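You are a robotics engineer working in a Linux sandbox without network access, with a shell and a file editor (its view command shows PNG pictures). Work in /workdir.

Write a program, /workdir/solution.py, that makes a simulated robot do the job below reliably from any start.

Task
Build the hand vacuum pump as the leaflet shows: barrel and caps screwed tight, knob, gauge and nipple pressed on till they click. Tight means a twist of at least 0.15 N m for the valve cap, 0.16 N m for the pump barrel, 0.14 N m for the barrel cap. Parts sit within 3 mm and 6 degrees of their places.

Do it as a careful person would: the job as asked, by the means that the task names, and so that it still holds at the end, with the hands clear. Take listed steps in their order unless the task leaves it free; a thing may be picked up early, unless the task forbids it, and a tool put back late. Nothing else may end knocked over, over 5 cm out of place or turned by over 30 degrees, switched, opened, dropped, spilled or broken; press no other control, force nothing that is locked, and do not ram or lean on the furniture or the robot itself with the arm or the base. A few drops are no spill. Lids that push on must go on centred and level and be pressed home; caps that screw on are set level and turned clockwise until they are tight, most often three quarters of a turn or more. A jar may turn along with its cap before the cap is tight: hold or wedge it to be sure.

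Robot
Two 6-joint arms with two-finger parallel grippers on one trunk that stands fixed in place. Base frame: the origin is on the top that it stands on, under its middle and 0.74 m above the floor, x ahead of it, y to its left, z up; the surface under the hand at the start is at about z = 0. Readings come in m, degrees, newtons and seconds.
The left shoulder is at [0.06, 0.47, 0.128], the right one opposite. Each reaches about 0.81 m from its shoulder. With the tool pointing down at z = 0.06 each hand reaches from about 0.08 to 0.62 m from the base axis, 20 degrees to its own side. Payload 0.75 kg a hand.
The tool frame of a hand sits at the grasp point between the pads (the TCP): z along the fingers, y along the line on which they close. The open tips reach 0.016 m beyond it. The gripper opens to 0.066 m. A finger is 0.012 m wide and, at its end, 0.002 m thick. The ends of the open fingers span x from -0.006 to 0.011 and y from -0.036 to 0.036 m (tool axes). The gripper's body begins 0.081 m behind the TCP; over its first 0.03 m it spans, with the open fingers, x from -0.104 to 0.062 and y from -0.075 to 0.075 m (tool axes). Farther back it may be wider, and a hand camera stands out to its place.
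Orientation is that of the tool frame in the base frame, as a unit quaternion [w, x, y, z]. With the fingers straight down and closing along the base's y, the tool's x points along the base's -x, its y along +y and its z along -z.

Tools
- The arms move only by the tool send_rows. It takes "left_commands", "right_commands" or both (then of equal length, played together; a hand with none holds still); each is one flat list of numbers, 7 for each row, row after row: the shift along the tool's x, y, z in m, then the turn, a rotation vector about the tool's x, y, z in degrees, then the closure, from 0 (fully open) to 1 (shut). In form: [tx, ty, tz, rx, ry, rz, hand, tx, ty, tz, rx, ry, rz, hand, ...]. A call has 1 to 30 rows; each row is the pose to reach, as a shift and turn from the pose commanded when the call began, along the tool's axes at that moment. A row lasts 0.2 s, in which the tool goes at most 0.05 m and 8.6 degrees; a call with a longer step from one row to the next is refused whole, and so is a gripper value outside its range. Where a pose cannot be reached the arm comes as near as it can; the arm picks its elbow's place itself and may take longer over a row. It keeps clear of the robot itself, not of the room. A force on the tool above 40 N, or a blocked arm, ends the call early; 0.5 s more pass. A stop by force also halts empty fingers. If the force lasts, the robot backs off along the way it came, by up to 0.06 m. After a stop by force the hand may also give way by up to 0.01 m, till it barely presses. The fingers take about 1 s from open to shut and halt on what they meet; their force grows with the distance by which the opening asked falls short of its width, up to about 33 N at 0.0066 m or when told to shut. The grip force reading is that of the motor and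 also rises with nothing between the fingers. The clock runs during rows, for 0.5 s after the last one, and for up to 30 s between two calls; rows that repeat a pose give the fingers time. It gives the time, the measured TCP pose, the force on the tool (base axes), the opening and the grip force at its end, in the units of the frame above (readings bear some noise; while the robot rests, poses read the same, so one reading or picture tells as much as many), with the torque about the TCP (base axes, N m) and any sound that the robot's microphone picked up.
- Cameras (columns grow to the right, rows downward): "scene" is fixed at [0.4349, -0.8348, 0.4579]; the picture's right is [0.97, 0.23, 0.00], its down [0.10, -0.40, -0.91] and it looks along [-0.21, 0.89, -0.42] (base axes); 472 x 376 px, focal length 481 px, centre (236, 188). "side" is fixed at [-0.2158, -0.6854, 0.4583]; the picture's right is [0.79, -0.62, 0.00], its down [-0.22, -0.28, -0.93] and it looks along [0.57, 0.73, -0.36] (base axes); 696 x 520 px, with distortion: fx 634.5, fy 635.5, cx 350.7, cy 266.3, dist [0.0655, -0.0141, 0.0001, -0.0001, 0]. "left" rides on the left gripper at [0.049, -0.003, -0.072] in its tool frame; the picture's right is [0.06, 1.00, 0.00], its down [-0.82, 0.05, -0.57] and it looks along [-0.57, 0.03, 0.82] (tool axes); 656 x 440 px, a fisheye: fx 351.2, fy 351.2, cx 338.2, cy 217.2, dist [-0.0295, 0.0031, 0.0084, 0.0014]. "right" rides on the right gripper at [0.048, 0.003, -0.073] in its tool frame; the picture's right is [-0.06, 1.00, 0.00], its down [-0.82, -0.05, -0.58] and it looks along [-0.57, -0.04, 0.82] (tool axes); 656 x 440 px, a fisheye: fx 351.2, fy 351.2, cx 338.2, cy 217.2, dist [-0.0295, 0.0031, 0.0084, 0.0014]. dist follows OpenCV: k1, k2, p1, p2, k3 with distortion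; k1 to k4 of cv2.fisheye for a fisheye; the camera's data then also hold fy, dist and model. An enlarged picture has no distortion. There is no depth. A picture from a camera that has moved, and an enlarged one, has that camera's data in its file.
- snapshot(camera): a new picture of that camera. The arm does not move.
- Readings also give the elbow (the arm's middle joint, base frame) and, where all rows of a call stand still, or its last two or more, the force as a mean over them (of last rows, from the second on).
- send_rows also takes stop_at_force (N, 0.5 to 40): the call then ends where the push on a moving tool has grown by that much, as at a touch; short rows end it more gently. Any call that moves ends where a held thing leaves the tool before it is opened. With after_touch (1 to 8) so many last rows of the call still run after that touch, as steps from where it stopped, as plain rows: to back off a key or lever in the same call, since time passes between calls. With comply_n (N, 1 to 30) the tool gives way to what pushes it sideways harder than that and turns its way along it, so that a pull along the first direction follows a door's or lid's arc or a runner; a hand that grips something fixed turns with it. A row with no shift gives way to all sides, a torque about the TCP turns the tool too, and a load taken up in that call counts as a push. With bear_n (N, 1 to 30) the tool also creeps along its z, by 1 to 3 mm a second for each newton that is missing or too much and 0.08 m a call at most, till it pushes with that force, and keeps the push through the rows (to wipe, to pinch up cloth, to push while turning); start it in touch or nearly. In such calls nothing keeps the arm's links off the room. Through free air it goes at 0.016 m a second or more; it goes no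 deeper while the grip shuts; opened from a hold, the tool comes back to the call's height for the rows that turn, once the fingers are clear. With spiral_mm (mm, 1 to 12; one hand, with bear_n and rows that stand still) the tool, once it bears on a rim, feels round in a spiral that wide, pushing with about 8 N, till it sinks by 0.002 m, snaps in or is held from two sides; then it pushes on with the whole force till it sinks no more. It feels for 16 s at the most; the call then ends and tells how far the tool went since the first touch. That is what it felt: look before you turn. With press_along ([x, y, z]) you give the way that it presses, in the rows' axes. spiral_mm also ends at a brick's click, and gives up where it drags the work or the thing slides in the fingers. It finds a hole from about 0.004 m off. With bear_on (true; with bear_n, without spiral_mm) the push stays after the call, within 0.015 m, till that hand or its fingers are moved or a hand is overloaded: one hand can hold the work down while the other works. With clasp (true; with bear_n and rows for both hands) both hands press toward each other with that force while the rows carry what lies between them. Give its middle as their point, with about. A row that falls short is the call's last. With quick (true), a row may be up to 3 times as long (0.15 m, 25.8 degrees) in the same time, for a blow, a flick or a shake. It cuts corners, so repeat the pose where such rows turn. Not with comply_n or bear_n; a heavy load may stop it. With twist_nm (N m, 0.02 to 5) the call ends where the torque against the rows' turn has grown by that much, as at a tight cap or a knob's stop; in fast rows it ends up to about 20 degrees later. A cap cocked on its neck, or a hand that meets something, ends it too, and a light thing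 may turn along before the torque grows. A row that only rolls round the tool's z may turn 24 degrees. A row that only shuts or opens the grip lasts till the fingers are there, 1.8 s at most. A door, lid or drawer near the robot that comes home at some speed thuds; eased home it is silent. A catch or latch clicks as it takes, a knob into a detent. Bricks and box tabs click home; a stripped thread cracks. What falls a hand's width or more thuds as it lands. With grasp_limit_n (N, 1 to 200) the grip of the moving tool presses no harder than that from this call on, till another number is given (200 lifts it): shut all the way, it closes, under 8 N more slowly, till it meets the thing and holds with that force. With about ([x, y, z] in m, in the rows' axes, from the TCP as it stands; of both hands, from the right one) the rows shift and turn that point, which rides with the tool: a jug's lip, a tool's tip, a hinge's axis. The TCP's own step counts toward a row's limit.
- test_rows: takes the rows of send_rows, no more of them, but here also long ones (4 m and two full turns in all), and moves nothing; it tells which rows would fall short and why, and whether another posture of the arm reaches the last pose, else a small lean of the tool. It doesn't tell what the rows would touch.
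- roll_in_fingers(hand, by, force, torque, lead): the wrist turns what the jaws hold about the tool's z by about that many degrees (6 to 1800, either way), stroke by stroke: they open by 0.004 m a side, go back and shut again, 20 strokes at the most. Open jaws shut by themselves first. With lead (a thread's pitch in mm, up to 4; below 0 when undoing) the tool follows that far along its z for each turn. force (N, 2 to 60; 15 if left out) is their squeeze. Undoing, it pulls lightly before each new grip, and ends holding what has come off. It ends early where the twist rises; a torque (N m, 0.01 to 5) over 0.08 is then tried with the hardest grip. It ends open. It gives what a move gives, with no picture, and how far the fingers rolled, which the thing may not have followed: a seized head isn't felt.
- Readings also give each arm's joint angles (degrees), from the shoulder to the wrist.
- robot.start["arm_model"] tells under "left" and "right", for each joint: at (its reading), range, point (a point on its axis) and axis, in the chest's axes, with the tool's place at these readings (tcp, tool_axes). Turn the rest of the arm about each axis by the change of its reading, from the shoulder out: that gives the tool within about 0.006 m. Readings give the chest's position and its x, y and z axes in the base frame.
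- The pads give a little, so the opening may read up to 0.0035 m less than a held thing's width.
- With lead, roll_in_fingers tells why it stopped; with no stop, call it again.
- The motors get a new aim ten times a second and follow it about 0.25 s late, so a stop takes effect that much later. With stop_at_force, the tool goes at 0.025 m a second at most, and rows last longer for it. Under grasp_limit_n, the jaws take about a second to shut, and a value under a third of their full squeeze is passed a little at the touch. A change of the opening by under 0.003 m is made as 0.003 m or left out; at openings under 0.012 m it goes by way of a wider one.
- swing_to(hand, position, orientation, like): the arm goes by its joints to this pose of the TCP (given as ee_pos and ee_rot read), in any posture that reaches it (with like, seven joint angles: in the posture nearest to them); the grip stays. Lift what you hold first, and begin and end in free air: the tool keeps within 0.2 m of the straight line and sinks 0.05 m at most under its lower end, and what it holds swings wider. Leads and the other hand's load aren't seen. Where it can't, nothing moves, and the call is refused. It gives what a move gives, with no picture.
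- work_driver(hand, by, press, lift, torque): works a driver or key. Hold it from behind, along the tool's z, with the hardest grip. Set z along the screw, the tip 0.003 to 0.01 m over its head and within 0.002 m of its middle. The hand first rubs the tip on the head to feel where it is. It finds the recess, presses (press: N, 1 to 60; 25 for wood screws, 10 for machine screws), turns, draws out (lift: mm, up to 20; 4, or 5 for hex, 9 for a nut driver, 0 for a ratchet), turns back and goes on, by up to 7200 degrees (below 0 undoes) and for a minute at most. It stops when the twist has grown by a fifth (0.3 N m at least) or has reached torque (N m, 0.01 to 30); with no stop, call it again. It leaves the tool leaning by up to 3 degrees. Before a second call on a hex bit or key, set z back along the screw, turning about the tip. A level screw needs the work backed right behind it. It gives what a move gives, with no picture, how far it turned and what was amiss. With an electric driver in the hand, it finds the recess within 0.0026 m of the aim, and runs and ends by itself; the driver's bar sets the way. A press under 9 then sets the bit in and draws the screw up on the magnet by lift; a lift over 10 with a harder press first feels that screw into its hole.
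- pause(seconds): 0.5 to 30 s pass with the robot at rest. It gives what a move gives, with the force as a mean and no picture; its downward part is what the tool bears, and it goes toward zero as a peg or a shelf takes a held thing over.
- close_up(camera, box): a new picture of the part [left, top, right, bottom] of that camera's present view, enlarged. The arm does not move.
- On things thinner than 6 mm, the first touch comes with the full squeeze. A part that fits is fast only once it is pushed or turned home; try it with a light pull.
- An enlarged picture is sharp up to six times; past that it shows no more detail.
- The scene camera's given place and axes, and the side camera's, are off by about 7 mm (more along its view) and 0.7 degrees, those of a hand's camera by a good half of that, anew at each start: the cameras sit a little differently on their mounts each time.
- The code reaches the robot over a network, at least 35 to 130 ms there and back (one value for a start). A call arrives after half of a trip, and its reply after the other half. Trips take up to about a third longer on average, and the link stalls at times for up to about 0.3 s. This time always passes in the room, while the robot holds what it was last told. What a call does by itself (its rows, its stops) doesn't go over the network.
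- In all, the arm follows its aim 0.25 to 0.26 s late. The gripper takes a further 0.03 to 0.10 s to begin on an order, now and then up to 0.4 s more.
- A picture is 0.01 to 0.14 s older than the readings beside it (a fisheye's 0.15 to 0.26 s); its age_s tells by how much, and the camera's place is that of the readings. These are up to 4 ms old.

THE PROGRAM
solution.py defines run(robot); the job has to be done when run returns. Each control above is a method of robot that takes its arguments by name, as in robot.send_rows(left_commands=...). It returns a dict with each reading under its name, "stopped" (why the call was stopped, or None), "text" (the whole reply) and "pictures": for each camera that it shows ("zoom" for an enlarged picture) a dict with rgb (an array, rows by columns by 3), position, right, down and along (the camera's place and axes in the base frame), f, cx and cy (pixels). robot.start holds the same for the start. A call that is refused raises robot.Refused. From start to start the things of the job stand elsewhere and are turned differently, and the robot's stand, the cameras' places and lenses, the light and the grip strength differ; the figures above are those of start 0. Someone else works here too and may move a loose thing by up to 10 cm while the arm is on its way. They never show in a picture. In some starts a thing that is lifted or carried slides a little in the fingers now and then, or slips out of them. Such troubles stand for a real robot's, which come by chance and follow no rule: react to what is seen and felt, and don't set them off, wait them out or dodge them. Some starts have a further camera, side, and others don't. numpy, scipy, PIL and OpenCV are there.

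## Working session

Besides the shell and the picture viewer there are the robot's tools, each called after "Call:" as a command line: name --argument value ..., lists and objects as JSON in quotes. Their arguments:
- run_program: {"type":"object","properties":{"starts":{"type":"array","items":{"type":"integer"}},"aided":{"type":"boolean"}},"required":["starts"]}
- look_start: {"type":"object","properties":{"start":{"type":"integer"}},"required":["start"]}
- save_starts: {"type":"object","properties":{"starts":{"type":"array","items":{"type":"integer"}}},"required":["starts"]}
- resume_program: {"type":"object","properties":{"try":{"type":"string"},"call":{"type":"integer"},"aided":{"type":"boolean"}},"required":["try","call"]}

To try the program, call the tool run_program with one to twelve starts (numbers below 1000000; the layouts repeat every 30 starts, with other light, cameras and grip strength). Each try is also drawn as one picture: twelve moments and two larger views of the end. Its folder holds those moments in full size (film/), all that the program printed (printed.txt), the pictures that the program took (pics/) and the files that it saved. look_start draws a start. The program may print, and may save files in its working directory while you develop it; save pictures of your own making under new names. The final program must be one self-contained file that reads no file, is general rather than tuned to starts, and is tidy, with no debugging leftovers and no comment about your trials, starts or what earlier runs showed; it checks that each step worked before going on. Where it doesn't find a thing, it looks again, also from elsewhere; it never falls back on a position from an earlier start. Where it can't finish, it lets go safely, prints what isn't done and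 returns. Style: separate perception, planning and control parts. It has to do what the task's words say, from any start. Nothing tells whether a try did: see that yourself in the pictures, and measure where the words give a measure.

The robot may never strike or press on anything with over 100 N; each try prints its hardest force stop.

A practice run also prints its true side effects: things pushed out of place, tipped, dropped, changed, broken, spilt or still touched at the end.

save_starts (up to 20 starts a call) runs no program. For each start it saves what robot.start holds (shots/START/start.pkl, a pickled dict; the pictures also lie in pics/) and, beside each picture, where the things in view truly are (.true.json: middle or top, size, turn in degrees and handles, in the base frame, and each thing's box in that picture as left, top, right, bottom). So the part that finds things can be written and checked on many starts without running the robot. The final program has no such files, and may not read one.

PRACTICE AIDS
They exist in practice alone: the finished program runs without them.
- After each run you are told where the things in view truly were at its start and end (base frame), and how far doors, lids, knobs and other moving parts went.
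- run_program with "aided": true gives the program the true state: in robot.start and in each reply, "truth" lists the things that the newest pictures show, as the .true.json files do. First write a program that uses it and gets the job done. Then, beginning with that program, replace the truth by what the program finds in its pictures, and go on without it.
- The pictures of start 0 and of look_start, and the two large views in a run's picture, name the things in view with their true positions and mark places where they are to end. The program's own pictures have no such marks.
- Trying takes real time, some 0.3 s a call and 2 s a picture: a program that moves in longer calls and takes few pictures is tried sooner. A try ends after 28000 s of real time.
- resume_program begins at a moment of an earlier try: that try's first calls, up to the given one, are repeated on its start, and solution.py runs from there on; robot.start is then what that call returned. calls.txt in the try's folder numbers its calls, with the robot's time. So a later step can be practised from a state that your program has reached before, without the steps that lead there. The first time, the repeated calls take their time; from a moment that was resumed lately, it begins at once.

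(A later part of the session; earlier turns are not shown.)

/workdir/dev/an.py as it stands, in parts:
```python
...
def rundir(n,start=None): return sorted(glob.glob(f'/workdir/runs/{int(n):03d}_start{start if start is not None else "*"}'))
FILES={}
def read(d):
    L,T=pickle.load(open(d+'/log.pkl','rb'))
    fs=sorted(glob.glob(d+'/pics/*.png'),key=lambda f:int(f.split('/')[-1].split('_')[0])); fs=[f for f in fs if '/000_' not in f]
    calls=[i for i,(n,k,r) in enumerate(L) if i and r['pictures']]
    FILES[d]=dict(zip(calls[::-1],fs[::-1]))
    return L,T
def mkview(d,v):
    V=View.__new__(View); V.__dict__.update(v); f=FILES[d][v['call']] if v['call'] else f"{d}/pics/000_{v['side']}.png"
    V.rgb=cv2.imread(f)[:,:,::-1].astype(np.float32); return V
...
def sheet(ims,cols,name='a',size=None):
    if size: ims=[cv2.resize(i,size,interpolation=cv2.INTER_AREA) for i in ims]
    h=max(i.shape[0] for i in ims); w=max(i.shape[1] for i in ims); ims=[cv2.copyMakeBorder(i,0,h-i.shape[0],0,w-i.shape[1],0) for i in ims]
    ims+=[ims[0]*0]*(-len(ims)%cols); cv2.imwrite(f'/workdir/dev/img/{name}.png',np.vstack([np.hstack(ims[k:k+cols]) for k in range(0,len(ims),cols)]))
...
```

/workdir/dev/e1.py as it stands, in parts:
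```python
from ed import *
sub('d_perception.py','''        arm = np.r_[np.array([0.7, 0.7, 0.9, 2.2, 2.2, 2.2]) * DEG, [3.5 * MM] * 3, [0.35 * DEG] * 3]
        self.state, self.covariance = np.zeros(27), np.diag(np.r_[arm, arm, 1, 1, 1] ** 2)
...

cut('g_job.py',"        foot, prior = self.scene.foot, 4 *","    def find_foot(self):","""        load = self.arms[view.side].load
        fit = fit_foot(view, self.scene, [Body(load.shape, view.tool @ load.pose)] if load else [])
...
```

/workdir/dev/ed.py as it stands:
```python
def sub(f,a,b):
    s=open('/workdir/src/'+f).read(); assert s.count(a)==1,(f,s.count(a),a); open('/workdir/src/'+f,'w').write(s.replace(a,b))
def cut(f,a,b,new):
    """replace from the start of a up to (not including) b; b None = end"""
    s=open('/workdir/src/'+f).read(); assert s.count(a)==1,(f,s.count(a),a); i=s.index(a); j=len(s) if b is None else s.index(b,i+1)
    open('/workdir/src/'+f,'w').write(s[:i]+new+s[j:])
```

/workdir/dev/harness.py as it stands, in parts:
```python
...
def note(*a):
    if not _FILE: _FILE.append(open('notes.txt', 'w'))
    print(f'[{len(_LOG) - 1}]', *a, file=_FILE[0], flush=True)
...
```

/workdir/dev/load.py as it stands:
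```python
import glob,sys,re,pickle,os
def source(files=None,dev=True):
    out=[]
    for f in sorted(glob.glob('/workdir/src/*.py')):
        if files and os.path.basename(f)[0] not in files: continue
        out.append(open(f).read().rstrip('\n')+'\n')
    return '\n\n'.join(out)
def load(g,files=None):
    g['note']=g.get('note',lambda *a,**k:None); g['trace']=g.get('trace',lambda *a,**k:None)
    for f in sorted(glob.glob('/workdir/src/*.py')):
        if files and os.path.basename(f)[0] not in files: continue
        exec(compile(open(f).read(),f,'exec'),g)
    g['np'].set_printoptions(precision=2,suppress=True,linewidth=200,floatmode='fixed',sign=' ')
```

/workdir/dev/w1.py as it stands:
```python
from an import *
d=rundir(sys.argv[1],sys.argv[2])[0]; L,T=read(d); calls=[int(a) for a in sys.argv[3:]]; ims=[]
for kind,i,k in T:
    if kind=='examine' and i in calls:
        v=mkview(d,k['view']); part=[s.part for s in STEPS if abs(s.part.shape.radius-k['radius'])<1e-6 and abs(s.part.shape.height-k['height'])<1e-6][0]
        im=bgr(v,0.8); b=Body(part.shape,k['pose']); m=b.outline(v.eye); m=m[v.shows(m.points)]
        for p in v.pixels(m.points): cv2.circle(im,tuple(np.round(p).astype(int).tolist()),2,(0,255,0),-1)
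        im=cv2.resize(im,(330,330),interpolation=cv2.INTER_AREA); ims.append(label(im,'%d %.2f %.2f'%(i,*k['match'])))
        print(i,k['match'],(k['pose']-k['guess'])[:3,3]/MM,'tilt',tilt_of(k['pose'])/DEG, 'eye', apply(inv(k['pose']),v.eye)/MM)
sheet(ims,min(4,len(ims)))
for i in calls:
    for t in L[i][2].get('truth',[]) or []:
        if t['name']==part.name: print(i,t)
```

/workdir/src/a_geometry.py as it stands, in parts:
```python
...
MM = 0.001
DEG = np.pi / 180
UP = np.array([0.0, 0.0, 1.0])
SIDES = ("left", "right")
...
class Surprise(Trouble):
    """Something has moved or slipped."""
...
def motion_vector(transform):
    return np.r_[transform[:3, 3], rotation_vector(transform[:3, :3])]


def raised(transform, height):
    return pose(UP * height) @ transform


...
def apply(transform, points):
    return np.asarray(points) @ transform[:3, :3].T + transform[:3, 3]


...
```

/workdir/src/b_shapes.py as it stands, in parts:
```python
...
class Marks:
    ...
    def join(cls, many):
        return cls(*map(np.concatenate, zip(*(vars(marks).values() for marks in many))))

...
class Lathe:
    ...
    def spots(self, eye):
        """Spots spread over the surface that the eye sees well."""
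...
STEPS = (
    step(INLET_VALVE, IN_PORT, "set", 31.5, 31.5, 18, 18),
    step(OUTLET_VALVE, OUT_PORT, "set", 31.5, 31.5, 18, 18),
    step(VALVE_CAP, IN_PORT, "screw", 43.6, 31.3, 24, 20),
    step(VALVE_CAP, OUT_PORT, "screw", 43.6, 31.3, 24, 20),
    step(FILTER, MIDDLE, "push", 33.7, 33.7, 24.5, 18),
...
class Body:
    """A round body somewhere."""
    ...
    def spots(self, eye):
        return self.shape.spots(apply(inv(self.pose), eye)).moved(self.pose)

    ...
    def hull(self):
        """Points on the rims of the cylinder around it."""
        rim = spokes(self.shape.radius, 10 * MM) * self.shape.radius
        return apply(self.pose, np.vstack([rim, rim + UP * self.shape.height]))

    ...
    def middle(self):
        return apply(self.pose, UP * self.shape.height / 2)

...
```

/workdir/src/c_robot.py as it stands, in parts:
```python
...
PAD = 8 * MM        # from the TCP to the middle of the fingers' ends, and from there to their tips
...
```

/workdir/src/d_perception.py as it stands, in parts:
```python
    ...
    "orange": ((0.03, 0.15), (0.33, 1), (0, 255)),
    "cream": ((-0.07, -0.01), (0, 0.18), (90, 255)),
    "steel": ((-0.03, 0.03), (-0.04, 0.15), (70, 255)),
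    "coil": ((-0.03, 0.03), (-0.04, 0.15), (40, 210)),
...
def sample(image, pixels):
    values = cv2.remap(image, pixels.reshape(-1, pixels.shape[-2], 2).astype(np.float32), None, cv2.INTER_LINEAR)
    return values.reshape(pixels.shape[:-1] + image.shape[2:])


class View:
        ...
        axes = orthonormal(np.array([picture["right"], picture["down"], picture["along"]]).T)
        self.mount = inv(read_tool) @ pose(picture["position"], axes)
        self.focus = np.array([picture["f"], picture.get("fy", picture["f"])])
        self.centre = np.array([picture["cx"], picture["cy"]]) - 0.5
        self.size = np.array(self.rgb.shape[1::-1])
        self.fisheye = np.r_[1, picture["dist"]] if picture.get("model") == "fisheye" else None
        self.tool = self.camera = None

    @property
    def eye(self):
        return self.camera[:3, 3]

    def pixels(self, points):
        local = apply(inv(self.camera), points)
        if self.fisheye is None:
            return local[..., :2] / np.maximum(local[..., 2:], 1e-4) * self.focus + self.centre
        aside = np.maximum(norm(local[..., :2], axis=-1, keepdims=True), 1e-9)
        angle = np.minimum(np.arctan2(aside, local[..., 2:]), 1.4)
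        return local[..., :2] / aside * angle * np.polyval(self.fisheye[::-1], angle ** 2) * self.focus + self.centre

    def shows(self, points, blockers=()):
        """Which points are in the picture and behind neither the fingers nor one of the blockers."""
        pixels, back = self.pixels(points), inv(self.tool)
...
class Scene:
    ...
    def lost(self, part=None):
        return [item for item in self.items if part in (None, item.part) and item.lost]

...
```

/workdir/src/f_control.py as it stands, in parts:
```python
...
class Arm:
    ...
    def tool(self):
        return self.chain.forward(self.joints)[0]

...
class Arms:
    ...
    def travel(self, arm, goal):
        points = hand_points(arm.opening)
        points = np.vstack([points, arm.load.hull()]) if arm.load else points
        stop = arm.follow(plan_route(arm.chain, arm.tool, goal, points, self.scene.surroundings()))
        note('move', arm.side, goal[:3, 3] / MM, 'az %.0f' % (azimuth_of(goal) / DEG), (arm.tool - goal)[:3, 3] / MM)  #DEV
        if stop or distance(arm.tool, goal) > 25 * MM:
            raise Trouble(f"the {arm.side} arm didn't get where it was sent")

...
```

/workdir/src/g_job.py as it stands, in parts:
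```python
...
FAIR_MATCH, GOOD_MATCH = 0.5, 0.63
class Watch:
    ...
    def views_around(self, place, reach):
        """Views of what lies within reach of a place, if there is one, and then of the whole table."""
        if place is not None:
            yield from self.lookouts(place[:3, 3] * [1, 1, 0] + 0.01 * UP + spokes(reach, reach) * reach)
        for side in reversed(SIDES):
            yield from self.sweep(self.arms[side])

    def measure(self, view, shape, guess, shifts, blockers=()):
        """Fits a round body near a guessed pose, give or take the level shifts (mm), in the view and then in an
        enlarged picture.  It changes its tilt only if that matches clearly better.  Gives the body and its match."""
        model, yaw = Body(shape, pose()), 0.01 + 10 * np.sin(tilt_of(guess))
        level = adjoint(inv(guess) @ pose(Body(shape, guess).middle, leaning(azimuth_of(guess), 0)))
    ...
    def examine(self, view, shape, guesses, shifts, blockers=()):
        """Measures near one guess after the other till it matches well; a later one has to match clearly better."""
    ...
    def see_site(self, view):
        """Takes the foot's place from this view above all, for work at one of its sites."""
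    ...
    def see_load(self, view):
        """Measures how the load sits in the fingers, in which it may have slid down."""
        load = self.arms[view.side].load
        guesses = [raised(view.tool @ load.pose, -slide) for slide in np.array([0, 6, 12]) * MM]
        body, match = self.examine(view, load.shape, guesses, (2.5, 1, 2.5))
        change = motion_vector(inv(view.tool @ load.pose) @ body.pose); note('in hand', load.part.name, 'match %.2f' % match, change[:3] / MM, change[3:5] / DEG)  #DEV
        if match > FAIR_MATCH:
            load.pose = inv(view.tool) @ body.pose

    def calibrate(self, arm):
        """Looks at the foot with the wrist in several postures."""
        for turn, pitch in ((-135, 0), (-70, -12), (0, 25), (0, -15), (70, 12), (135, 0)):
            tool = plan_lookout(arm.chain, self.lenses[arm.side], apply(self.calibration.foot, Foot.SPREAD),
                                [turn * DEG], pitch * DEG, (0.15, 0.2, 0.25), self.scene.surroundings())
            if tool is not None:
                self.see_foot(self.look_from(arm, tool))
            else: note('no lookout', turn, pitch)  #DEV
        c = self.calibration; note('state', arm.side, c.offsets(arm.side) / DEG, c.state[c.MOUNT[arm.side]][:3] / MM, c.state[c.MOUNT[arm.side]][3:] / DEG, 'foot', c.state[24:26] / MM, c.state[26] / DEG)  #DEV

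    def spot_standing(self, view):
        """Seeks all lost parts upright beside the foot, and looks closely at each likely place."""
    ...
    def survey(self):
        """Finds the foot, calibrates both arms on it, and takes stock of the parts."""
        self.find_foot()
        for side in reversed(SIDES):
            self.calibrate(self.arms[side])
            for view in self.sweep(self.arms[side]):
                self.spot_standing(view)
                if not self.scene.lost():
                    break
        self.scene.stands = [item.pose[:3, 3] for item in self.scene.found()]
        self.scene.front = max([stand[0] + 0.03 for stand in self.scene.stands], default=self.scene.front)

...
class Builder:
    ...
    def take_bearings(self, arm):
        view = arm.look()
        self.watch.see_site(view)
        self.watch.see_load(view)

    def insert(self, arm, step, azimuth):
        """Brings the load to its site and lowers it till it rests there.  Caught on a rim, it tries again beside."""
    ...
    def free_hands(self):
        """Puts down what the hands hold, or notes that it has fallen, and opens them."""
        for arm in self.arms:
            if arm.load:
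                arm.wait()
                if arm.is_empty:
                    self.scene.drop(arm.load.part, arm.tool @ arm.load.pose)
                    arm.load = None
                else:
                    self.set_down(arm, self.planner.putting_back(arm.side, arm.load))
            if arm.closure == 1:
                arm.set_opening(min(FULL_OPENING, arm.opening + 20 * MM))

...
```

View /workdir/dev/img/a.png

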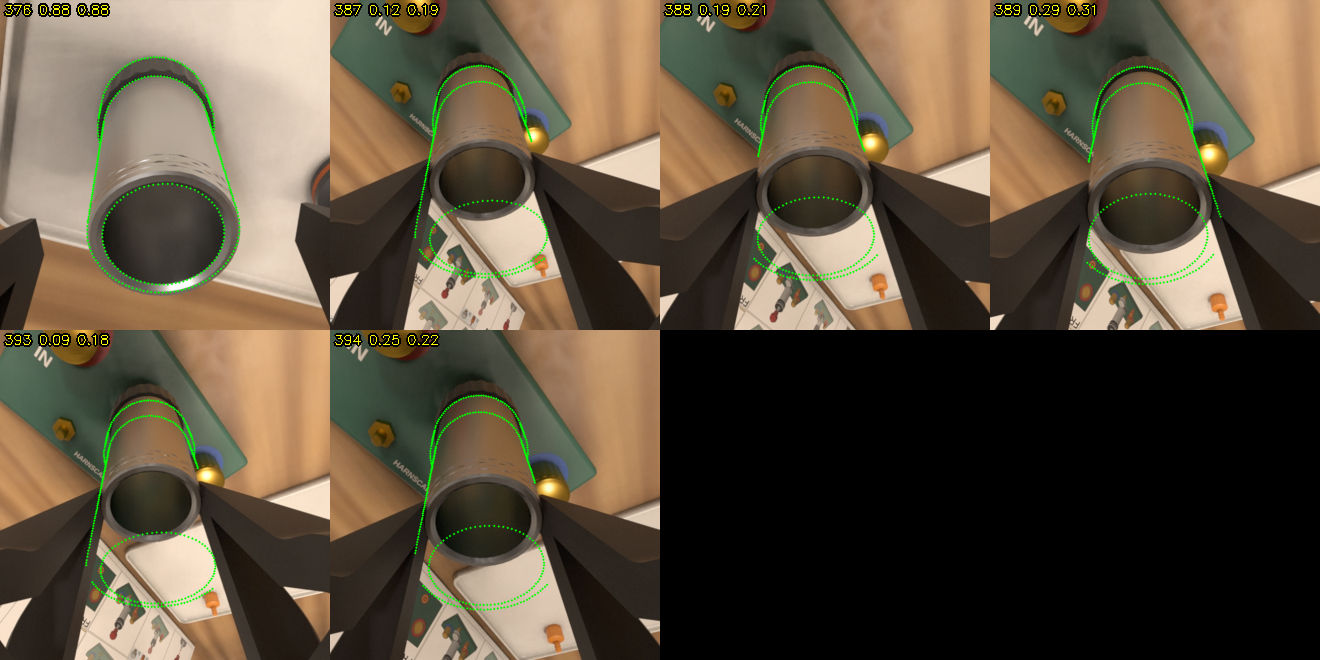

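```bash
cd /workdir; for s in 138 140; do grep -B2 -A6 "TROUBLE" runs/034_start$s/notes.txt | grep -E "confirm|TROUBLE|stray" | sed -E 's/ +/ /g; s/\[ /[/g' | cut -c1-150; done; grep -h "in hand" runs/034*/notes.txt | awk '{for(i=1;i<=NF;i++) if($i=="match") print $(i+1), $0}' | sort -n | sed -E 's/ +/ /g' | sed -n '12,26p' | cut -c1-120
```

```text
[77] confirm inlet valve match 0.93 [-17.52 11.52 -0.78] [352.31 148.60 3.22] tilt 0.1 TRUE inlet valve [1.00 1.00 -1.00] z 4 tilt 0
[77] TROUBLE the inlet valve wasn't where it had been
[82] confirm inlet valve match 0.95 [0.08 0.12 0.17] [352.41 148.71 3.39] tilt 0.1 TRUE inlet valve [1.00 1.00 -0.00] z 4 tilt 0
[86] confirm inlet valve match 0.97 [0.12 0.05 -0.13] [352.55 148.73 3.26] tilt 0.0 TRUE inlet valve [2.00 1.00 -1.00] z 4 tilt 0
[116] confirm outlet valve match 0.93 [-16.13 14.18 -0.85] [440.49 151.59 3.15] tilt 0.0 TRUE outlet valve [1.00 2.00 -1.00] z 4 tilt 0
[116] TROUBLE the outlet valve wasn't where it had been
[121] confirm outlet valve match 0.90 [0.13 0.12 -0.28] [440.62 151.71 2.87] tilt 0.1 TRUE outlet valve [2.00 2.00 -1.00] z 4 tilt 0
[125] confirm outlet valve match 0.91 [0.01 -0.33 -0.75] [440.62 151.39 2.12] tilt 0.1 TRUE outlet valve [2.00 1.00 -2.00] z 4 tilt 0
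[155] confirm valve cap match 0.93 [-20.04 10.66 -1.51] [349.79 245.24 2.49] tilt 0.1 TRUE valve cap [1.00 1.00 -2.00] z 4 tilt 0
[155] TROUBLE the valve cap wasn't where it had been
[160] confirm valve cap match 0.95 [-0.35 0.06 -0.22] [349.46 245.30 2.27] tilt 0.2 TRUE valve cap [0.00 1.00 -2.00] z 4 tilt 0
[164] confirm valve cap match 0.98 [0.16 -0.36 0.50] [349.65 244.92 2.77] tilt 0.1 TRUE valve cap [1.00 1.00 -2.00] z 4 tilt 0
[233] confirm valve cap match 0.90 [-20.84 6.06 -0.45] [231.99 248.14 3.55] tilt 0.1 TRUE valve cap [2.00 1.00 -1.00] z 4 tilt 0
[233] TROUBLE the valve cap wasn't where it had been
[238] confirm valve cap match 0.90 [0.05 -0.53 0.35] [232.01 247.62 3.90] tilt 0.2 TRUE valve cap [2.00 1.00 -0.00] z 4 tilt 0
[242] confirm valve cap match 0.89 [-0.10 0.21 -0.16] [231.92 247.88 3.74] tilt 0.1 TRUE valve cap [2.00 1.00 -1.00] z 4 tilt 0
[313] confirm air filter match 0.81 [-18.37 9.38 0.20] [264.47 146.46 4.20] tilt 0.0 TRUE air filter [1.00 1.00 0.00] z 4 tilt 0
[313] TROUBLE the air filter wasn't where it had been
[318] confirm air filter match 0.72 [0.06 -0.12 0.00] [264.54 146.34 4.20] tilt 0.1 TRUE air filter [2.00 1.00 0.00] z 4 tilt 0
[322] confirm air filter match 0.67 [-0.16 -0.02 -0.07] [264.39 146.33 4.13] tilt 0.1 TRUE air filter [1.00 1.00 0.00] z 4 tilt 0
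[637] confirm hose nipple match 0.00 [-28.32 -24.62 -0.02] [430.01 209.97 3.98] tilt 0.0 TRUE pump valve tray [68.00 14.00 15.00] z 0 tilt 0
[637] TROUBLE the hose nipple wasn't where it had been
[646] stray hose nipple match 0.87 111 [353.52 200.75 19.01] [-0.00 -0.00 1.00] TRUE hose nipple [3.00 3.00 -2.00] z 4 tilt 0
[648] stray hose nipple match 0.62 115 [348.94 192.73 25.92] [-0.36 -0.61 0.71] TRUE hose nipple [-2.00 -5.00 5.00] z 4 tilt 0
[648] stray hose nipple match 0.63 107 [354.14 201.90 16.40] [0.34 0.62 -0.71] TRUE hose nipple [3.00 4.00 -5.00] z 4 tilt 0
[650] stray hose nipple match 0.63 107 [354.57 202.50 15.11] [0.35 0.61 -0.71] TRUE hose nipple [4.00 5.00 -6.00] z 4 tilt 0
[91] confirm inlet valve match 0.94 [-23.82 12.67 0.61] [302.52 193.04 4.61] tilt 0.1 TRUE inlet valve [-5.00 1.00 1.00] z 4 tilt 0
[91] TROUBLE the inlet valve wasn't where it had been
[96] confirm inlet valve match 0.94 [0.10 -0.16 0.34] [302.65 192.87 4.95] tilt 0.0 TRUE inlet valve [-5.00 1.00 1.00] z 4 tilt 0
[129] confirm outlet valve match 0.95 [-22.81 15.11 0.48] [390.54 193.98 4.48] tilt 0.1 TRUE outlet valve [-5.00 2.00 1.00] z 4 tilt 0
[129] TROUBLE the outlet valve wasn't where it had been
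[134] confirm outlet valve match 0.90 [0.23 -0.17 -0.65] [390.76 193.83 3.83] tilt 0.1 TRUE outlet valve [-5.00 2.00 -0.00] z 4 tilt 0
[168] confirm valve cap match 0.91 [-29.63 11.64 -3.34] [113.72 252.01 0.66] tilt 0.2 TRUE valve cap [-6.00 -0.00 0.00] z 0 tilt 0
[168] TROUBLE the valve cap wasn't where it had been
[173] confirm valve cap match 0.91 [1.22 0.35 1.20] [302.84 289.78 5.20] tilt 0.1 TRUE valve cap [-5.00 2.00 1.00] z 4 tilt 0
[321] confirm air filter match 0.76 [-24.66 10.93 1.06] [214.69 192.80 5.06] tilt 0.0 TRUE air filter [-5.00 1.00 1.00] z 4 tilt 0
[321] TROUBLE the air filter wasn't where it had been
[326] confirm air filter match 0.76 [0.27 0.03 0.32] [214.96 192.83 5.38] tilt 0.0 TRUE air filter [-5.00 1.00 1.00] z 4 tilt 0
[415] confirm pump barrel match 0.87 [-1.54 16.31 0.47] [397.65 -324.31 4.47] tilt 0.9 TRUE pump barrel [1.00 3.00 1.00] z 4 tilt 0
[415] TROUBLE the pump barrel wasn't where it had been
[427] confirm pump barrel match 0.27 [2.77 -37.08 -1.02] [400.04 -361.98 3.44] tilt 9.0 TRUE pump barrel [-14.00 -78.00 -1.00] z 4 tilt 0
[427] TROUBLE the pump barrel wasn't where it had been
[531] confirm piston match 0.92 [-6.63 14.25 1.04] [395.14 -228.58 5.04] tilt 0.3 TRUE piston [-1.00 3.00 1.00] z 4 tilt 0
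[531] TROUBLE the piston wasn't where it had been
[536] confirm piston match 0.93 [0.04 0.08 -0.00] [395.21 -228.72 5.04] tilt 0.3 TRUE piston [-1.00 3.00 1.00] z 4 tilt 0
0.29 [503] in hand pump barrel match 0.29 [ 0.02 0.33 -2.44] [ 0.16 0.21]
0.51 [409] in hand pump barrel match 0.51 [-0.35 -0.24 -0.24] [-0.08 -0.02]
0.53 [423] in hand pump barrel match 0.53 [ 0.30 -0.08 -0.05] [-0.04 -0.08]
0.54 [403] in hand pump barrel match 0.54 [ 2.74 -0.05 -0.42] [-0.03 -0.23]
0.56 [690] in hand vacuum gauge match 0.56 [ 0.06 -0.13 0.63] [-0.19 -0.04]
0.62 [404] in hand piston spring match 0.62 [ 2.63 -0.10 -0.32] [-0.09 0.02]
0.62 [417] in hand pump barrel match 0.62 [ 0.81 0.54 0.10] [-0.07 -0.79]
0.65 [471] in hand pump barrel match 0.65 [-0.03 -0.33 -0.02] [-0.18 -0.01]
0.66 [363] in hand piston spring match 0.66 [-0.26 -0.14 -0.86] [ 0.08 0.17]
0.66 [400] in hand piston spring match 0.66 [ 3.05 -0.06 -2.13] [-0.02 0.08]
0.68 [435] in hand piston spring match 0.68 [ 0.31 0.28 -1.49] [ 0.06 0.19]
0.68 [467] in hand pump barrel match 0.68 [ 1.14 0.38 0.14] [-0.23 -0.94]
0.69 [431] in hand piston spring match 0.69 [ 0.22 -0.05 -1.35] [-0.09 0.08]
0.70 [359] in hand piston spring match 0.70 [ 2.35 -0.59 -2.71] [ 0.07 0.13]
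0.70 [380] in hand piston spring match 0.70 [ 0.46 0.07 -2.65] [ 0.04 -0.02]
```

```bash
cd /workdir; for s in 138 140 131; do awk '{n=substr($1,2)+0; if (n<=90) print}' runs/034_start$s/notes.txt | grep -E "candidate|state|move .* 230" | grep -vE "match 0\.[0-5]" | sed -E 's/ +/ /g; s/\[ /[/g' | cut -c1-150; echo; done
```

```text
[2] move right [280.00 -40.00 230.00] az 90 [-0.90 -0.80 -1.50]
[23] state right [-0.26 0.38 -0.26 -3.66 -0.62 -4.59] [-1.62 2.28 -6.15] [-0.43 -0.04 -0.12] foot [339.31 -57.95] 115.89801643343158
[24] move right [280.00 -40.00 230.00] az 90 [2.05 -0.03 -1.20]
[27] candidate valve cap score 0.96 match 0.92 [369.83 234.58 4.00] TRUE valve cap [21.00 -9.00 -0.00] z 4 tilt 0
[28] candidate valve cap score 0.93 match 0.92 [252.83 242.08 4.00] TRUE valve cap [23.00 -5.00 -0.00] z 4 tilt 0
[29] candidate hose nipple score 0.85 match 0.88 [458.33 234.58 4.00] TRUE hose nipple [21.00 -11.00 0.00] z 4 tilt 0
[30] candidate inlet valve score 0.78 match 0.93 [369.83 137.08 4.00] TRUE inlet valve [19.00 -11.00 0.00] z 4 tilt 0
[31] candidate air filter score 0.63 match 0.78 [282.83 137.08 4.00] TRUE air filter [20.00 -8.00 0.00] z 4 tilt 0
[32] move right [280.00 -150.00 230.00] az 90 [-2.25 1.28 -1.13]
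[35] candidate outlet valve score 0.66 match 0.90 [456.62 137.40 4.00] TRUE outlet valve [18.00 -13.00 0.00] z 4 tilt 0
[37] move right [280.00 -260.00 230.00] az 90 [0.55 1.48 -0.78]
[40] candidate pump knob score 0.97 match 0.95 [366.11 -290.41 4.00] TRUE pump knob [8.00 -8.00 0.00] z 4 tilt 0
[41] candidate piston score 0.88 match 0.93 [453.11 -293.41 4.00] TRUE piston [7.00 -11.00 -0.00] z 4 tilt 0
[42] candidate piston spring score 0.82 match 0.82 [277.61 -287.41 4.00] TRUE piston spring [8.00 -5.00 -1.00] z 4 tilt 0
[43] move right [280.00 -370.00 230.00] az 90 [1.23 0.54 -0.11]
[46] candidate barrel cap score 0.93 match 0.94 [363.03 -387.82 4.00] TRUE barrel cap [5.00 -10.00 -0.00] z 4 tilt 0
[47] candidate vacuum gauge score 0.85 match 0.82 [276.03 -384.82 4.00] TRUE vacuum gauge [6.00 -7.00 -0.00] z 4 tilt 0
[48] candidate pump barrel score 0.84 match 0.81 [450.03 -389.32 4.00] TRUE pump barrel [4.00 -11.00 0.00] z 4 tilt 0
[69] state left [-0.60 0.40 0.01 1.95 -0.31 -1.69] [-4.44 0.33 -2.80] [0.22 0.04 -0.04] foot [326.56 -48.80] 117.571212133537
[70] move left [280.00 40.00 230.00] az -90 [-0.70 -0.90 -1.55]

[2] move right [280.00 -40.00 230.00] az 90 [0.90 0.80 -2.10]
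[22] state right [-0.03 0.10 -0.27 -4.87 -0.14 -2.04] [2.77 3.61 0.41] [0.17 -0.14 -0.05] foot [303.85 -11.07] 151.77551047369224
[23] move right [280.00 -40.00 230.00] az 90 [1.84 0.05 -1.12]
[26] candidate valve cap score 0.89 match 0.91 [143.35 240.37 4.00] TRUE valve cap [23.00 -12.00 4.00] z 0 tilt 0
[27] candidate inlet valve score 0.70 match 0.91 [326.35 180.37 4.00] TRUE inlet valve [18.00 -12.00 0.00] z 4 tilt 0
[28] candidate outlet valve score 0.70 match 0.90 [413.35 178.87 4.00] TRUE outlet valve [17.00 -13.00 0.00] z 4 tilt 0
[29] candidate air filter score 0.49 match 0.77 [239.35 181.87 4.00] TRUE air filter [19.00 -10.00 0.00] z 4 tilt 0
[30] move right [280.00 -150.00 230.00] az 90 [-1.56 1.72 -2.80]
[34] candidate piston score 0.56 match 0.93 [401.77 -242.83 4.00] TRUE piston [6.00 -11.00 -0.00] z 4 tilt 0
[41] move right [280.00 -260.00 230.00] az 90 [-0.71 0.31 0.22]
[44] candidate pump knob score 0.97 match 0.95 [315.19 -241.61 4.00] TRUE pump knob [7.00 -10.00 0.00] z 4 tilt 0
[45] candidate piston spring score 0.77 match 0.81 [226.69 -240.11 4.00] TRUE piston spring [7.00 -8.00 -1.00] z 4 tilt 0
[46] candidate pump barrel score 0.66 match 0.83 [399.19 -340.61 4.00] TRUE pump barrel [3.00 -13.00 0.00] z 4 tilt 0
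[47] candidate barrel cap score 0.59 match 0.94 [312.19 -336.11 4.00] TRUE barrel cap [4.00 -8.00 -0.00] z 4 tilt 0
[49] move right [280.00 -370.00 230.00] az 90 [0.33 1.13 0.19]
[52] candidate vacuum gauge score 0.44 match 0.90 [225.09 -335.40 4.00] TRUE vacuum gauge [5.00 -7.00 -0.00] z 4 tilt 0
[53] move right [280.00 -480.00 230.00] az 90 [-0.73 -0.46 -1.71]
[75] state left [-0.34 0.31 0.05 1.63 1.57 -2.22] [-5.00 4.27 3.33] [-0.25 0.20 -0.06] foot [284.75 0.28] 154.00293560809504
[76] move left [280.00 40.00 230.00] az -90 [1.10 -0.03 -2.50]
[79] move left [280.00 150.00 230.00] az -90 [-0.35 -2.95 -1.21]
[82] move left [280.00 260.00 230.00] az -90 [0.25 -0.06 0.63]
[85] candidate valve cap score 0.92 match 0.94 [301.62 289.44 4.00] TRUE valve cap [-6.00 1.00 -0.00] z 4 tilt 0
[86] candidate hose nipple score 0.78 match 0.81 [390.12 290.94 4.00] TRUE hose nipple [-6.00 3.00 0.00] z 4 tilt 0

[2] move right [280.00 -40.00 230.00] az 90 [0.50 0.80 -4.70]
[22] state right [-0.08 0.05 -0.02 1.05 -0.16 0.10] [2.37 -0.72 -1.16] [-0.05 0.38 0.00] foot [349.30 95.21] -59.70283788136661
[23] move right [280.00 -40.00 230.00] az 90 [-1.03 -0.11 1.53]
[26] candidate piston score 0.82 match 0.91 [443.96 -131.06 4.00] TRUE piston [-2.00 1.00 -0.00] z 4 tilt 0
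[27] candidate air filter score 0.54 match 0.79 [268.46 290.44 4.00] TRUE air filter [-2.00 -2.00 0.00] z 4 tilt 0
[30] move right [280.00 -150.00 230.00] az 90 [-1.58 2.20 -1.41]
[33] candidate pump knob score 0.96 match 0.95 [356.64 -130.56 4.00] TRUE pump knob [-1.00 1.00 0.00] z 4 tilt 0
[34] candidate pump barrel score 0.84 match 0.84 [445.14 -226.56 4.00] TRUE pump barrel [-1.00 1.00 0.00] z 4 tilt 0
[35] candidate barrel cap score 0.78 match 0.96 [358.14 -226.56 4.00] TRUE barrel cap [0.00 1.00 -0.00] z 4 tilt 0
[36] candidate piston spring score 0.73 match 0.80 [268.14 -132.06 4.00] TRUE piston spring [-2.00 -0.00 -1.00] z 4 tilt 0
[38] move right [280.00 -260.00 230.00] az 90 [0.06 -0.62 0.53]
[41] candidate vacuum gauge score 0.84 match 0.96 [268.88 -225.46 4.00] TRUE vacuum gauge [-1.00 3.00 -0.00] z 4 tilt 0
[42] move right [280.00 -370.00 230.00] az 90 [0.48 0.38 1.22]
[45] move right [280.00 -480.00 230.00] az 90 [-2.05 -0.16 -1.29]
[66] state left [0.73 -0.18 0.41 -1.04 1.29 1.54] [-0.57 -1.65 2.88] [0.24 0.40 0.04] foot [348.71 94.64] -59.60210123064336
[67] move left [280.00 40.00 230.00] az -90 [1.04 -0.06 2.30]
[70] move left [280.00 150.00 230.00] az -90 [0.23 -2.16 -1.22]
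[74] move left [280.00 260.00 230.00] az -90 [-1.78 -1.14 1.15]
[77] candidate inlet valve score 0.91 match 0.91 [353.09 293.26 4.00] TRUE inlet valve [-5.00 1.00 0.00] z 4 tilt 0
[78] candidate outlet valve score 0.83 match 0.91 [440.09 294.76 4.00] TRUE outlet valve [-6.00 3.00 0.00] z 4 tilt 0
[79] move left [280.00 370.00 230.00] az -90 [0.37 0.28 -0.31]
[82] candidate valve cap score 0.96 match 0.95 [288.86 418.45 4.00] TRUE valve cap [-5.00 0.00 -0.00] z 4 tilt 0
[83] candidate valve cap score 0.94 match 0.86 [353.36 389.95 4.00] TRUE valve cap [-5.00 2.00 -0.00] z 4 tilt 0
[84] candidate hose nipple score 0.76 match 0.84 [440.36 391.45 4.00] TRUE hose nipple [-6.00 3.00 0.00] z 4 tilt 0
```

```bash
cd /workdir; grep -E "in hand pump barrel match 0.[56]|in hand vacuum gauge match 0.[456]" runs/034*/notes.txt | cut -c1-90; cd dev; python3 - <<'E'
from an import *
import re
for d in rundir(34):
    L,T=read(d); n=open(d+'/notes.txt').read(); out=[]
    for m in re.finditer(r'\[(\d+)\] (in hand|confirm|CHECK) (.*?) match (\S+)',n):
        if float(m[4])<0.72:
            r=[k for kind,i,k in T if kind=='resemblance' and i<=int(m[1]) and i>int(m[1])-3][0]
            out.append('%s %s %s %s e%.2f c%.2f'%(m[1],m[2][:2],m[3].split()[-1],m[4],r['edges'],r['colours']))
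    if '137' not in d: print(d[-3:],'; '.join(out))
E
```

```text
runs/034_start131/notes.txt:[403] in hand pump barrel match 0.54 [ 2.74 -0.05 -0.42] [-0.0
runs/034_start131/notes.txt:[409] in hand pump barrel match 0.51 [-0.35 -0.24 -0.24] [-0.0
runs/034_start131/notes.txt:[690] in hand vacuum gauge match 0.56 [ 0.06 -0.13  0.63] [-0.
runs/034_start132/notes.txt:[467] in hand pump barrel match 0.68 [ 1.14  0.38  0.14] [-0.2
runs/034_start132/notes.txt:[471] in hand pump barrel match 0.65 [-0.03 -0.33 -0.02] [-0.1
runs/034_start134/notes.txt:[417] in hand pump barrel match 0.62 [ 0.81  0.54  0.10] [-0.0
runs/034_start134/notes.txt:[423] in hand pump barrel match 0.53 [ 0.30 -0.08 -0.05] [-0.0
130 374 co spring 0.69 e0.69 c0.92; 403 co barrel 0.14 e0.14 c0.81; 405 CH spring 0.00 e0.14 c0.81
131 403 in barrel 0.54 e0.79 c0.38; 409 in barrel 0.51 e0.79 c0.36; 427 CH barrel 0.41 e0.71 c0.31; 690 in gauge 0.56 e0.93 c0.33
132 369 co spring 0.13 e0.13 c1.00; 388 co spring 0.64 e0.64 c0.96; 392 co spring 0.60 e0.60 c0.98; 404 in spring 0.62 e0.62 c0.87; 431 in spring 0.69 e0.69 c0.90; 435 in spring 0.68 e0.68 c0.82; 467 in barrel 0.68 e0.75 c0.50; 471 in barrel 0.65 e0.78 c0.46; 571 CH piston 0.41 e0.47 c0.61
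133 380 in spring 0.70 e0.70 c0.90; 384 in spring 0.70 e0.70 c0.82
134 417 in barrel 0.62 e0.77 c0.44; 423 in barrel 0.53 e0.77 c0.38
135 
136 388 in spring 0.70 e0.70 c0.78Traceback (most recent call last):
  File "<stdin>", line 7, in <module>
IndexError: list index out of range
```

```bash
cd /workdir/dev; cat > col.py <<'E'
from an import *
import collections
parts={(round(s.part.shape.radius,6),round(s.part.shape.height,6)):s.part for s in STEPS}
rows=collections.defaultdict(list)
for d in rundir(34)+rundir(32):
    L,T=read(d); last=[]
    for kind,i,k in T:
        if kind=='resemblance': last=(last+[k])[-2:]
        if kind=='examine':
            p=parts[(round(k['radius'],6),round(k['height'],6))]
            if 'valve' in p.name and 'cap' not in p.name or last[0]['edges']<0.7 or last[0]['colours']>0.6: continue
            v=mkview(d,k['view']); b=Body(p.shape,k['pose'])
            t=[t for t in L[i][2].get('truth',[]) if t['name']==p.name and norm(b.middle-t['centre'])<0.012]
            if not t: continue
            s=b.spots(v.eye); s=s[v.shows(s.points)]; rgb=sample(v.rgb,v.pixels(s.points)[None])[0]
            for c in set(s.colour):
                r,g,bl=rgb[s.colour==c].T; tot=r+g+bl
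                if len(r)>len(s)/4: print(d[-3:],i,p.name,c,'%.2f'%last[0]['colours'],'tint',np.percentile((r-2*g+bl)/(tot+24),[25,75]),'warm',np.percentile((r-bl)/(tot+24),[25,75]),'bright',np.percentile(tot/3,[25,75]).round())
E
python3 col.py | sed -E 's/ +/ /g; s/\[ /[/g' | awk '!s[$1 $3 $4 $5]++' | head -40
```

```text
131 401 pump barrel steel 0.38 tint [0.02 0.03] warm [0.17 0.27] bright [73.00 95.00]
131 684 vacuum gauge steel 0.44 tint [0.02 0.04] warm [0.13 0.31] bright [72.00 112.00]
132 325 air filter cream 0.60 tint [-0.02 -0.01] warm [0.14 0.15] bright [63.00 98.00]
132 467 pump barrel steel 0.50 tint [0.00 0.02] warm [0.12 0.25] bright [64.00 90.00]
132 544 piston black 0.59 tint [-0.01 0.02] warm [0.11 0.13] bright [13.00 16.00]
132 544 piston steel 0.59 tint [0.01 0.02] warm [0.14 0.22] bright [47.00 81.00]
132 566 piston black 0.27 tint [0.00 0.02] warm [0.10 0.13] bright [7.00 27.00]
132 566 piston steel 0.27 tint [0.01 0.03] warm [0.17 0.22] bright [39.00 87.00]
134 415 pump barrel steel 0.44 tint [0.02 0.03] warm [0.15 0.26] bright [90.00 113.00]
134 497 piston black 0.59 tint [0.01 0.03] warm [0.10 0.13] bright [13.00 29.00]
134 497 piston steel 0.59 tint [0.02 0.03] warm [0.12 0.19] bright [27.00 79.00]
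134 520 piston black 0.58 tint [0.01 0.02] warm [0.09 0.11] bright [38.00 95.00]
134 520 piston steel 0.58 tint [0.02 0.03] warm [0.12 0.18] bright [51.00 102.00]
135 29 valve cap brass 0.57 tint [-0.09 0.02] warm [0.42 0.58] bright [62.00 73.00]
136 424 pump barrel steel 0.55 tint [0.00 0.02] warm [0.14 0.24] bright [91.00 121.00]
137 296 air filter cream 0.58 tint [-0.00 0.01] warm [0.14 0.19] bright [79.00 130.00]
138 709 vacuum gauge white 0.52 tint [-0.02 -0.01] warm [0.05 0.07] bright [82.00 157.00]
138 709 vacuum gauge steel 0.52 tint [-0.02 -0.01] warm [0.08 0.19] bright [75.00 121.00]
139 33 valve cap brass 0.59 tint [-0.09 0.01] warm [0.40 0.57] bright [66.00 73.00]
141 492 piston black 0.32 tint [-0.00 0.02] warm [0.09 0.11] bright [11.00 28.00]
141 492 piston steel 0.32 tint [0.00 0.02] warm [0.13 0.16] bright [36.00 86.00]
141 493 piston black 0.34 tint [-0.00 0.02] warm [0.09 0.11] bright [12.00 29.00]
141 493 piston steel 0.34 tint [0.00 0.02] warm [0.13 0.17] bright [36.00 89.00]
104 300 valve cap brass 0.51 tint [-0.09 0.07] warm [0.43 0.52] bright [27.00 50.00]
113 605 valve cap brass 0.43 tint [-0.08 0.13] warm [0.43 0.54] bright [25.00 68.00]
121 189 valve cap brass 0.59 tint [-0.04 0.03] warm [0.44 0.55] bright [57.00 99.00]
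121 339 air filter cream 0.57 tint [0.00 0.01] warm [0.14 0.17] bright [78.00 161.00]
121 605 piston spring coil 0.54 tint [-0.10 0.01] warm [0.02 0.09] bright [57.00 96.00]
125 464 air filter cream 0.31 tint [-0.03 -0.02] warm [0.07 0.10] bright [53.00 69.00]
```

```bash
cd /workdir/dev; cat > e2.py <<'E'
from ed import *
sub('d_perception.py','''    "cream": ((-0.07, -0.01), (0, 0.18), (90, 255)),
    "steel": ((-0.03, 0.03), (-0.04, 0.15), (70, 255)),''','''    "cream": ((-0.07, 0), (0, 0.18), (70, 255)),
    "steel": ((-0.03, 0.03), (-0.04, 0.22), (55, 255)),''')
cut('g_job.py','''        for side in reversed(SIDES):
            self.calibrate(self.arms[side])''','''        self.scene.stands =''','''        for side in reversed(SIDES):
            self.calibrate(self.arms[side])
        for view in itertools.chain(*map(self.sweep, self.arms)):
            self.spot_standing(view)
            if not self.scene.lost():
                break
''')
cut('g_job.py','''        """Measures how the load sits in the fingers''','''    def calibrate(''','''        """Measures how the load sits in the fingers.  Gives how far it has slid down in them."""
        arm = self.arms[view.side]
        before = Body(arm.load.shape, view.tool @ arm.load.pose)
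        guesses = [raised(before.pose, -slide) for slide in np.arange(0, arm.room_to_slide + MM, 6 * MM)]
        body, match = self.examine(view, before.shape, guesses, (2.5, 1, 2.5))
        change = motion_vector(inv(before.pose) @ body.pose); note('in hand', arm.load.part.name, 'match %.2f' % match, change[:3] / MM, change[3:5] / DEG)  #DEV
        if match < FAIR_MATCH:
            return 0.0
        arm.load.pose = inv(view.tool) @ body.pose
        return before.middle[2] - body.middle[2]

''')
sub('g_job.py','''        self.watch.see_site(view)
        self.watch.see_load(view)
''','''        self.watch.see_site(view)
        if self.watch.see_load(view) > 12 * MM:
            raise Surprise(f"the {arm.load.part.name} slid too far in the fingers")
''')
sub('f_control.py','''    @property
    def slack(self):''','''    @property
    def room_to_slide(self):
        """How far the load may slide down before it leaves the fingers."""
        return max(0, apply(self.tool, self.load.hull())[:, 2].max() - apply(self.tool, UP * 2 * PAD)[2])

    @property
    def slack(self):''')
sub('f_control.py','''        points = np.vstack([points, arm.load.hull()]) if arm.load else points
''','''        if arm.load:
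            points = np.vstack([points, arm.load.hull(), arm.load.hull() - arm.room_to_slide * arm.tool[2, :3]])
''')
E
PYTHONPATH=. python3 e2.py; python3 w1.py 34 132 388 392 404 431 435 > /dev/null;  python3 - <<'E'
from an import *
d=rundir(34,132)[0]; L,T=read(d)
ims=[cv2.imread(FILES[d][i]) for i in (388,404)]
d=rundir(32,107)[0]; L,T=read(d)
ims+=[cv2.imread(FILES[d][i]) for i in (485,)]
print([ (i,[t for t in L[i][2].get('truth',[]) if 'spring' in t['name']]) for i in range(420,700) if any('spring' in t['name'] for t in L[i][2].get('truth',[]) or [])][:3])
sheet(ims,3,'a',(440,440))
E
```

```text
Traceback (most recent call last):
  File "<stdin>", line 6, in <module>
IndexError: list index out of range
```

View /workdir/dev/img/a.png

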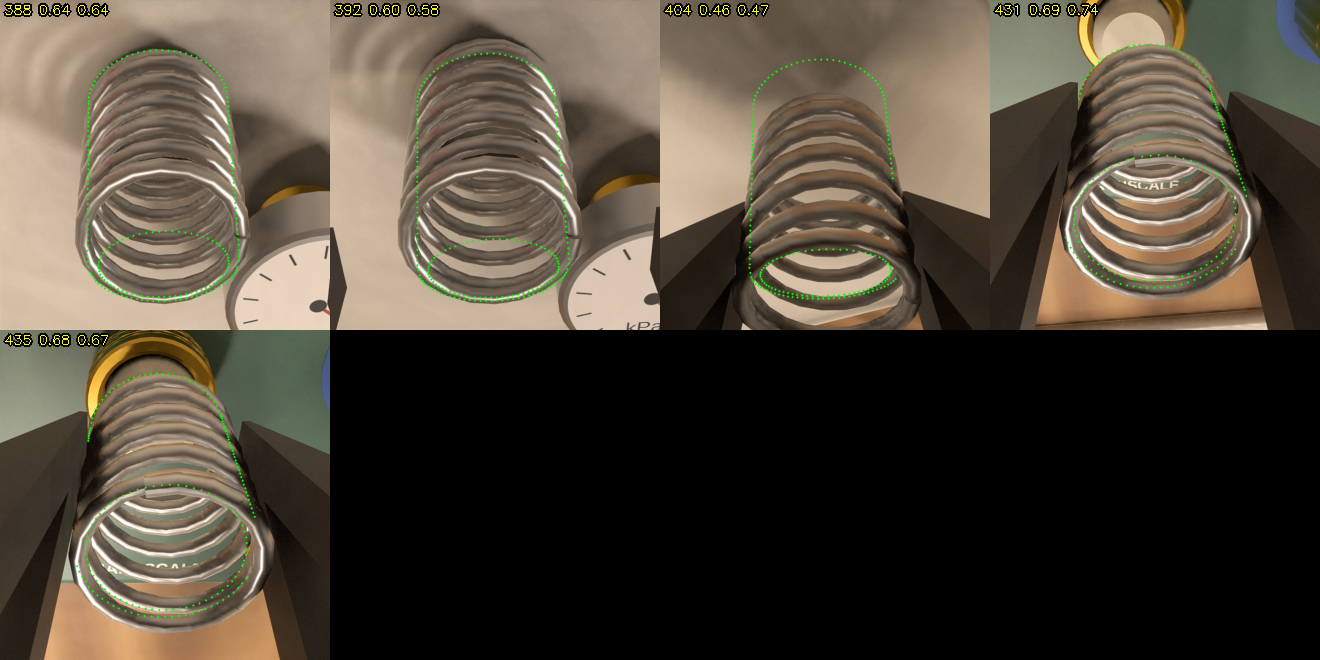

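```bash
cd /workdir; for f in runs/029*/notes.txt runs/034*/notes.txt; do echo -n "${f:5:3}_${f:14:3} "; grep -E "(confirm|in hand|CHECK|CAUGHT|seated|gripped) piston spring" $f | sed -E 's/ +/ /g; s/\[ /[/g; s/^\[[0-9]+\] //; s/piston spring //g; s/match //; s/confirm ([0-9.]+) \[[^]]*\] \[[^ ]* [^ ]* ([^ ]*)\] tilt ([0-9.]+) TRUE (\[[^]]*\]).*/c\1 z\2 \4/; s/in hand ([0-9.]+) (\[[^]]*\]).*/h\1 \2/; s/CHECK ([0-9.]+) (\[[^]]*\]).*/K\1/; s/seated ([0-9.]+) .*/s\1/; s/gripped.*//; s/\.00//g; s/(\.[0-9])[0-9]( |\])/\1\2/g' | tr '\n' ' ' | cut -c1-210; echo; done
```

```text
029_60/ confirm 0.7 [-4.6 9.7 -1.0] [273.5 -230.3 1.9] tilt 0.6 confirm 0.6 [1.0 2 -1.5] [274.5 -228.3 0.4] tilt 0.2  h0.8 [-0.3 0.2 -1.4] h0.8 [1.0 -0.0 -1.0] s28.2 K0.88 

029_62/ 
029_66/ confirm 0.7 [-2.5 3.5 -3.4] [216.4 -237.6 -0.4] tilt 0.2 confirm 0.7 [0.0 0.6 -0.4] [216.4 -237.0 -0.8] tilt 0.3  h0.7 [0.3 -0.0 -0.6] h0.6 [0.6 -0.5 -1.3] s27.9 K0.90 

029_69/ confirm 0.7 [-5.8 6.4 -3.3] [224.5 -231.4 -0.3] tilt 0.4 confirm 0.7 [0.6 -0.0 -0.1] [225.1 -231.4 -0.5] tilt 0.3  h0.6 [1.4 0.3 -2.2] h0.6 [0.0 0.1 -0.5] s27.4 K0.95 

029_70/ 
029_72/ confirm 0.7 [1.4 1.1 -4.2] [275.3 -228.7 -1.2] tilt 0.2 confirm 0.6 [0.2 1.0 -2.3] [275.6 -227.6 -3.5] tilt 0.1  h0.7 [1.5 0.1 0.0] h0.6 [-0.1 -0.1 -0.4] s30.6 K0.94 

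029_77/ confirm 0.7 [-3.9 5.6 -2.6] [223.3 -231.9 0.3] tilt 0.2 confirm 0.6 [0.9 1.3 -0.8] [224.2 -230.6 -0.4] tilt 0.2  h0.6 [0.2 -0.5 -0.6] h0.6 [-1.2 0.0 1.1] s29.3 K0.89 

029_78/ confirm 0.7 [-5.2 8.5 -3.5] [273.0 -280.7 -0.5] tilt 0.1 confirm 0.7 [0.6 1.7 -2.9] [273.7 -278.9 -3.4] tilt 0.0  h0.6 [1.0 0.3 -0.7] h0.6 [-0.2 -0.1 0.2] s30.6 K0.95 

029_84/ confirm 0.7 [1.1 2.8 -1.8] [211.1 -237.9 1.1] tilt 0.1 confirm 0.7 [-0.1 -0 0.6] [211 -237.9 1.8] tilt 0.0  h0.7 [1.3 0.1 -3.1] h0.7 [0.6 0.2 -0.9] s27.3 K0.90 

029_86/ confirm 0.7 [4.2 -3.8 -3.3] [221.3 -281.2 -0.3] tilt 0.1 confirm 0.8 [0.6 1.4 -6.0] [221.9 -279.8 -6.4] tilt 0.2  h0.6 [1.2 -0.4 0.4] h0.6 [-0.1 0.0 2.0] s33.6 K0.89 

029_88/ confirm 0.8 [4.9 3.8 -2.7] [226.3 -276.4 0.2] tilt 10.9 confirm 0.8 [-0.5 -1.6 -0.8] [225.7 -278.0 -0.5] tilt 7.8  h0.6 [-2.6 0.0 -1.2] h0.7 [-1.9 0.3 -0.1] s29.3 K0.95 

029_89/ confirm 0.7 [2.9 -0.4 -2.7] [228.2 -229.2 0.2] tilt 0.1 confirm 0.7 [0.0 -0.1 0.8] [228.3 -229.3 1.1] tilt 0.2  h0.6 [0.9 -0.7 -1.2] h0.6 [-0.0 0.1 -0.0] s29.8 K0.95 

034_130 c0.7 z-0.9 [4 4 -5] c0.6 z-4.9 [4 5 -9]  h0.7 [1.6 0.4 -1.3] h0.7 [0.0 0.4 -0.2] s28.9 K0.87 K0 K0.88 

034_131 c0.7 z1.0 [1 -2 -3] c0.7 z1.5 [1 -2 -3]  h0.7 [0.3 0.5 2.9] h0.7 [-0.0 0.0 -0.0] s32.8 K0.88 

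034_132 confirm 0.1 [17.9 15.5 0.1] [292.3 -203.6 4.1] tilt 0.0 TRUE pump knob [-66 28 4] z 4 tilt 0 c0.6 z-0.9 [-2 1 -7] c0.6 z-2.9 [-6 1 -9]  h0.6 [2.6 -0.1 -0.3] c0.8 z5.7 [2 2 1] c0.8 z2.4 [2 1 -2]  h0.6 [0.2 -0.0 

034_133 c0.8 z0.4 [2 0 -4] c0.7 z-1.2 [3 2 -6]  h0.7 [0.4 0.0 -2.6] h0.7 [-0.0 0.5 0.3] s28.4 K0.88 

034_134 c0.8 z2.5 [-1 -2 -2] c0.8 z3.1 [-1 -2 -1]  h0.7 [-0.2 0.4 2.2] h0.7 [0.1 -0.0 -0.4] s34.2 K0.83 

034_135 c0.7 z-1.7 [8 3 -6] c0.8 z-2.5 [8 4 -7]  h0.7 [1.5 0.1 -3.9] h0.7 [-1 -0.2 0.4] s28.3 K0.90 

034_136 c0.8 z0.5 [3 -7 -4] c0.7 z0.8 [3 -7 -4]  h0.7 [-0.1 -0.3 -5.1] h0.8 [-1.9 0.6 0.2] s34.0 K0.93 

034_137 c0.8 z1.9 [3 -0 -3] c0.7 z-0.4 [4 2 -5]  h0.7 [-0.3 -0.2 -0.0] h0.7 [0.1 -0.0 -1.1] s28.0 K0.88 K0 K0.19 K0.31 K0.08 confirm 0.5 [-21.0 -26.2 4.0] [235.5 -195.7 28.6] tilt 89.7 TRUE pump barrel [9 20 -20] z 4 t

034_138 c0.7 z0.8 [4 2 -4] c0.7 z0.5 [4 2 -4]  h0.7 [0.7 1.0 -0.4] h0.7 [-1.9 0.0 1.4] s31.5 K0.85 

034_139 c0.8 z0.6 [3 -1 -4] c0.7 z-2.7 [4 2 -7]  h0.7 [2.3 -0.5 -2.7] h0.6 [-0.2 -0.1 -0.8] s35.1 K0.86 

034_140 c0.7 z0.7 [-0 2 -4] c0.7 z1.1 [0 2 -3]  h0.7 [0.6 0.7 -2.5] h0.6 [3.0 -0.0 -2.1] s28.6 K0.89 K0 K0.85 K0 K0.85 

034_141 c0.8 z-0.4 [6 5 -5] c0.7 z-3.0 [7 6 -8]  h0.8 [-1.9 0.1 -6.8] h0.8 [0 0.0 -0.3] s34.8 K0.93 
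```

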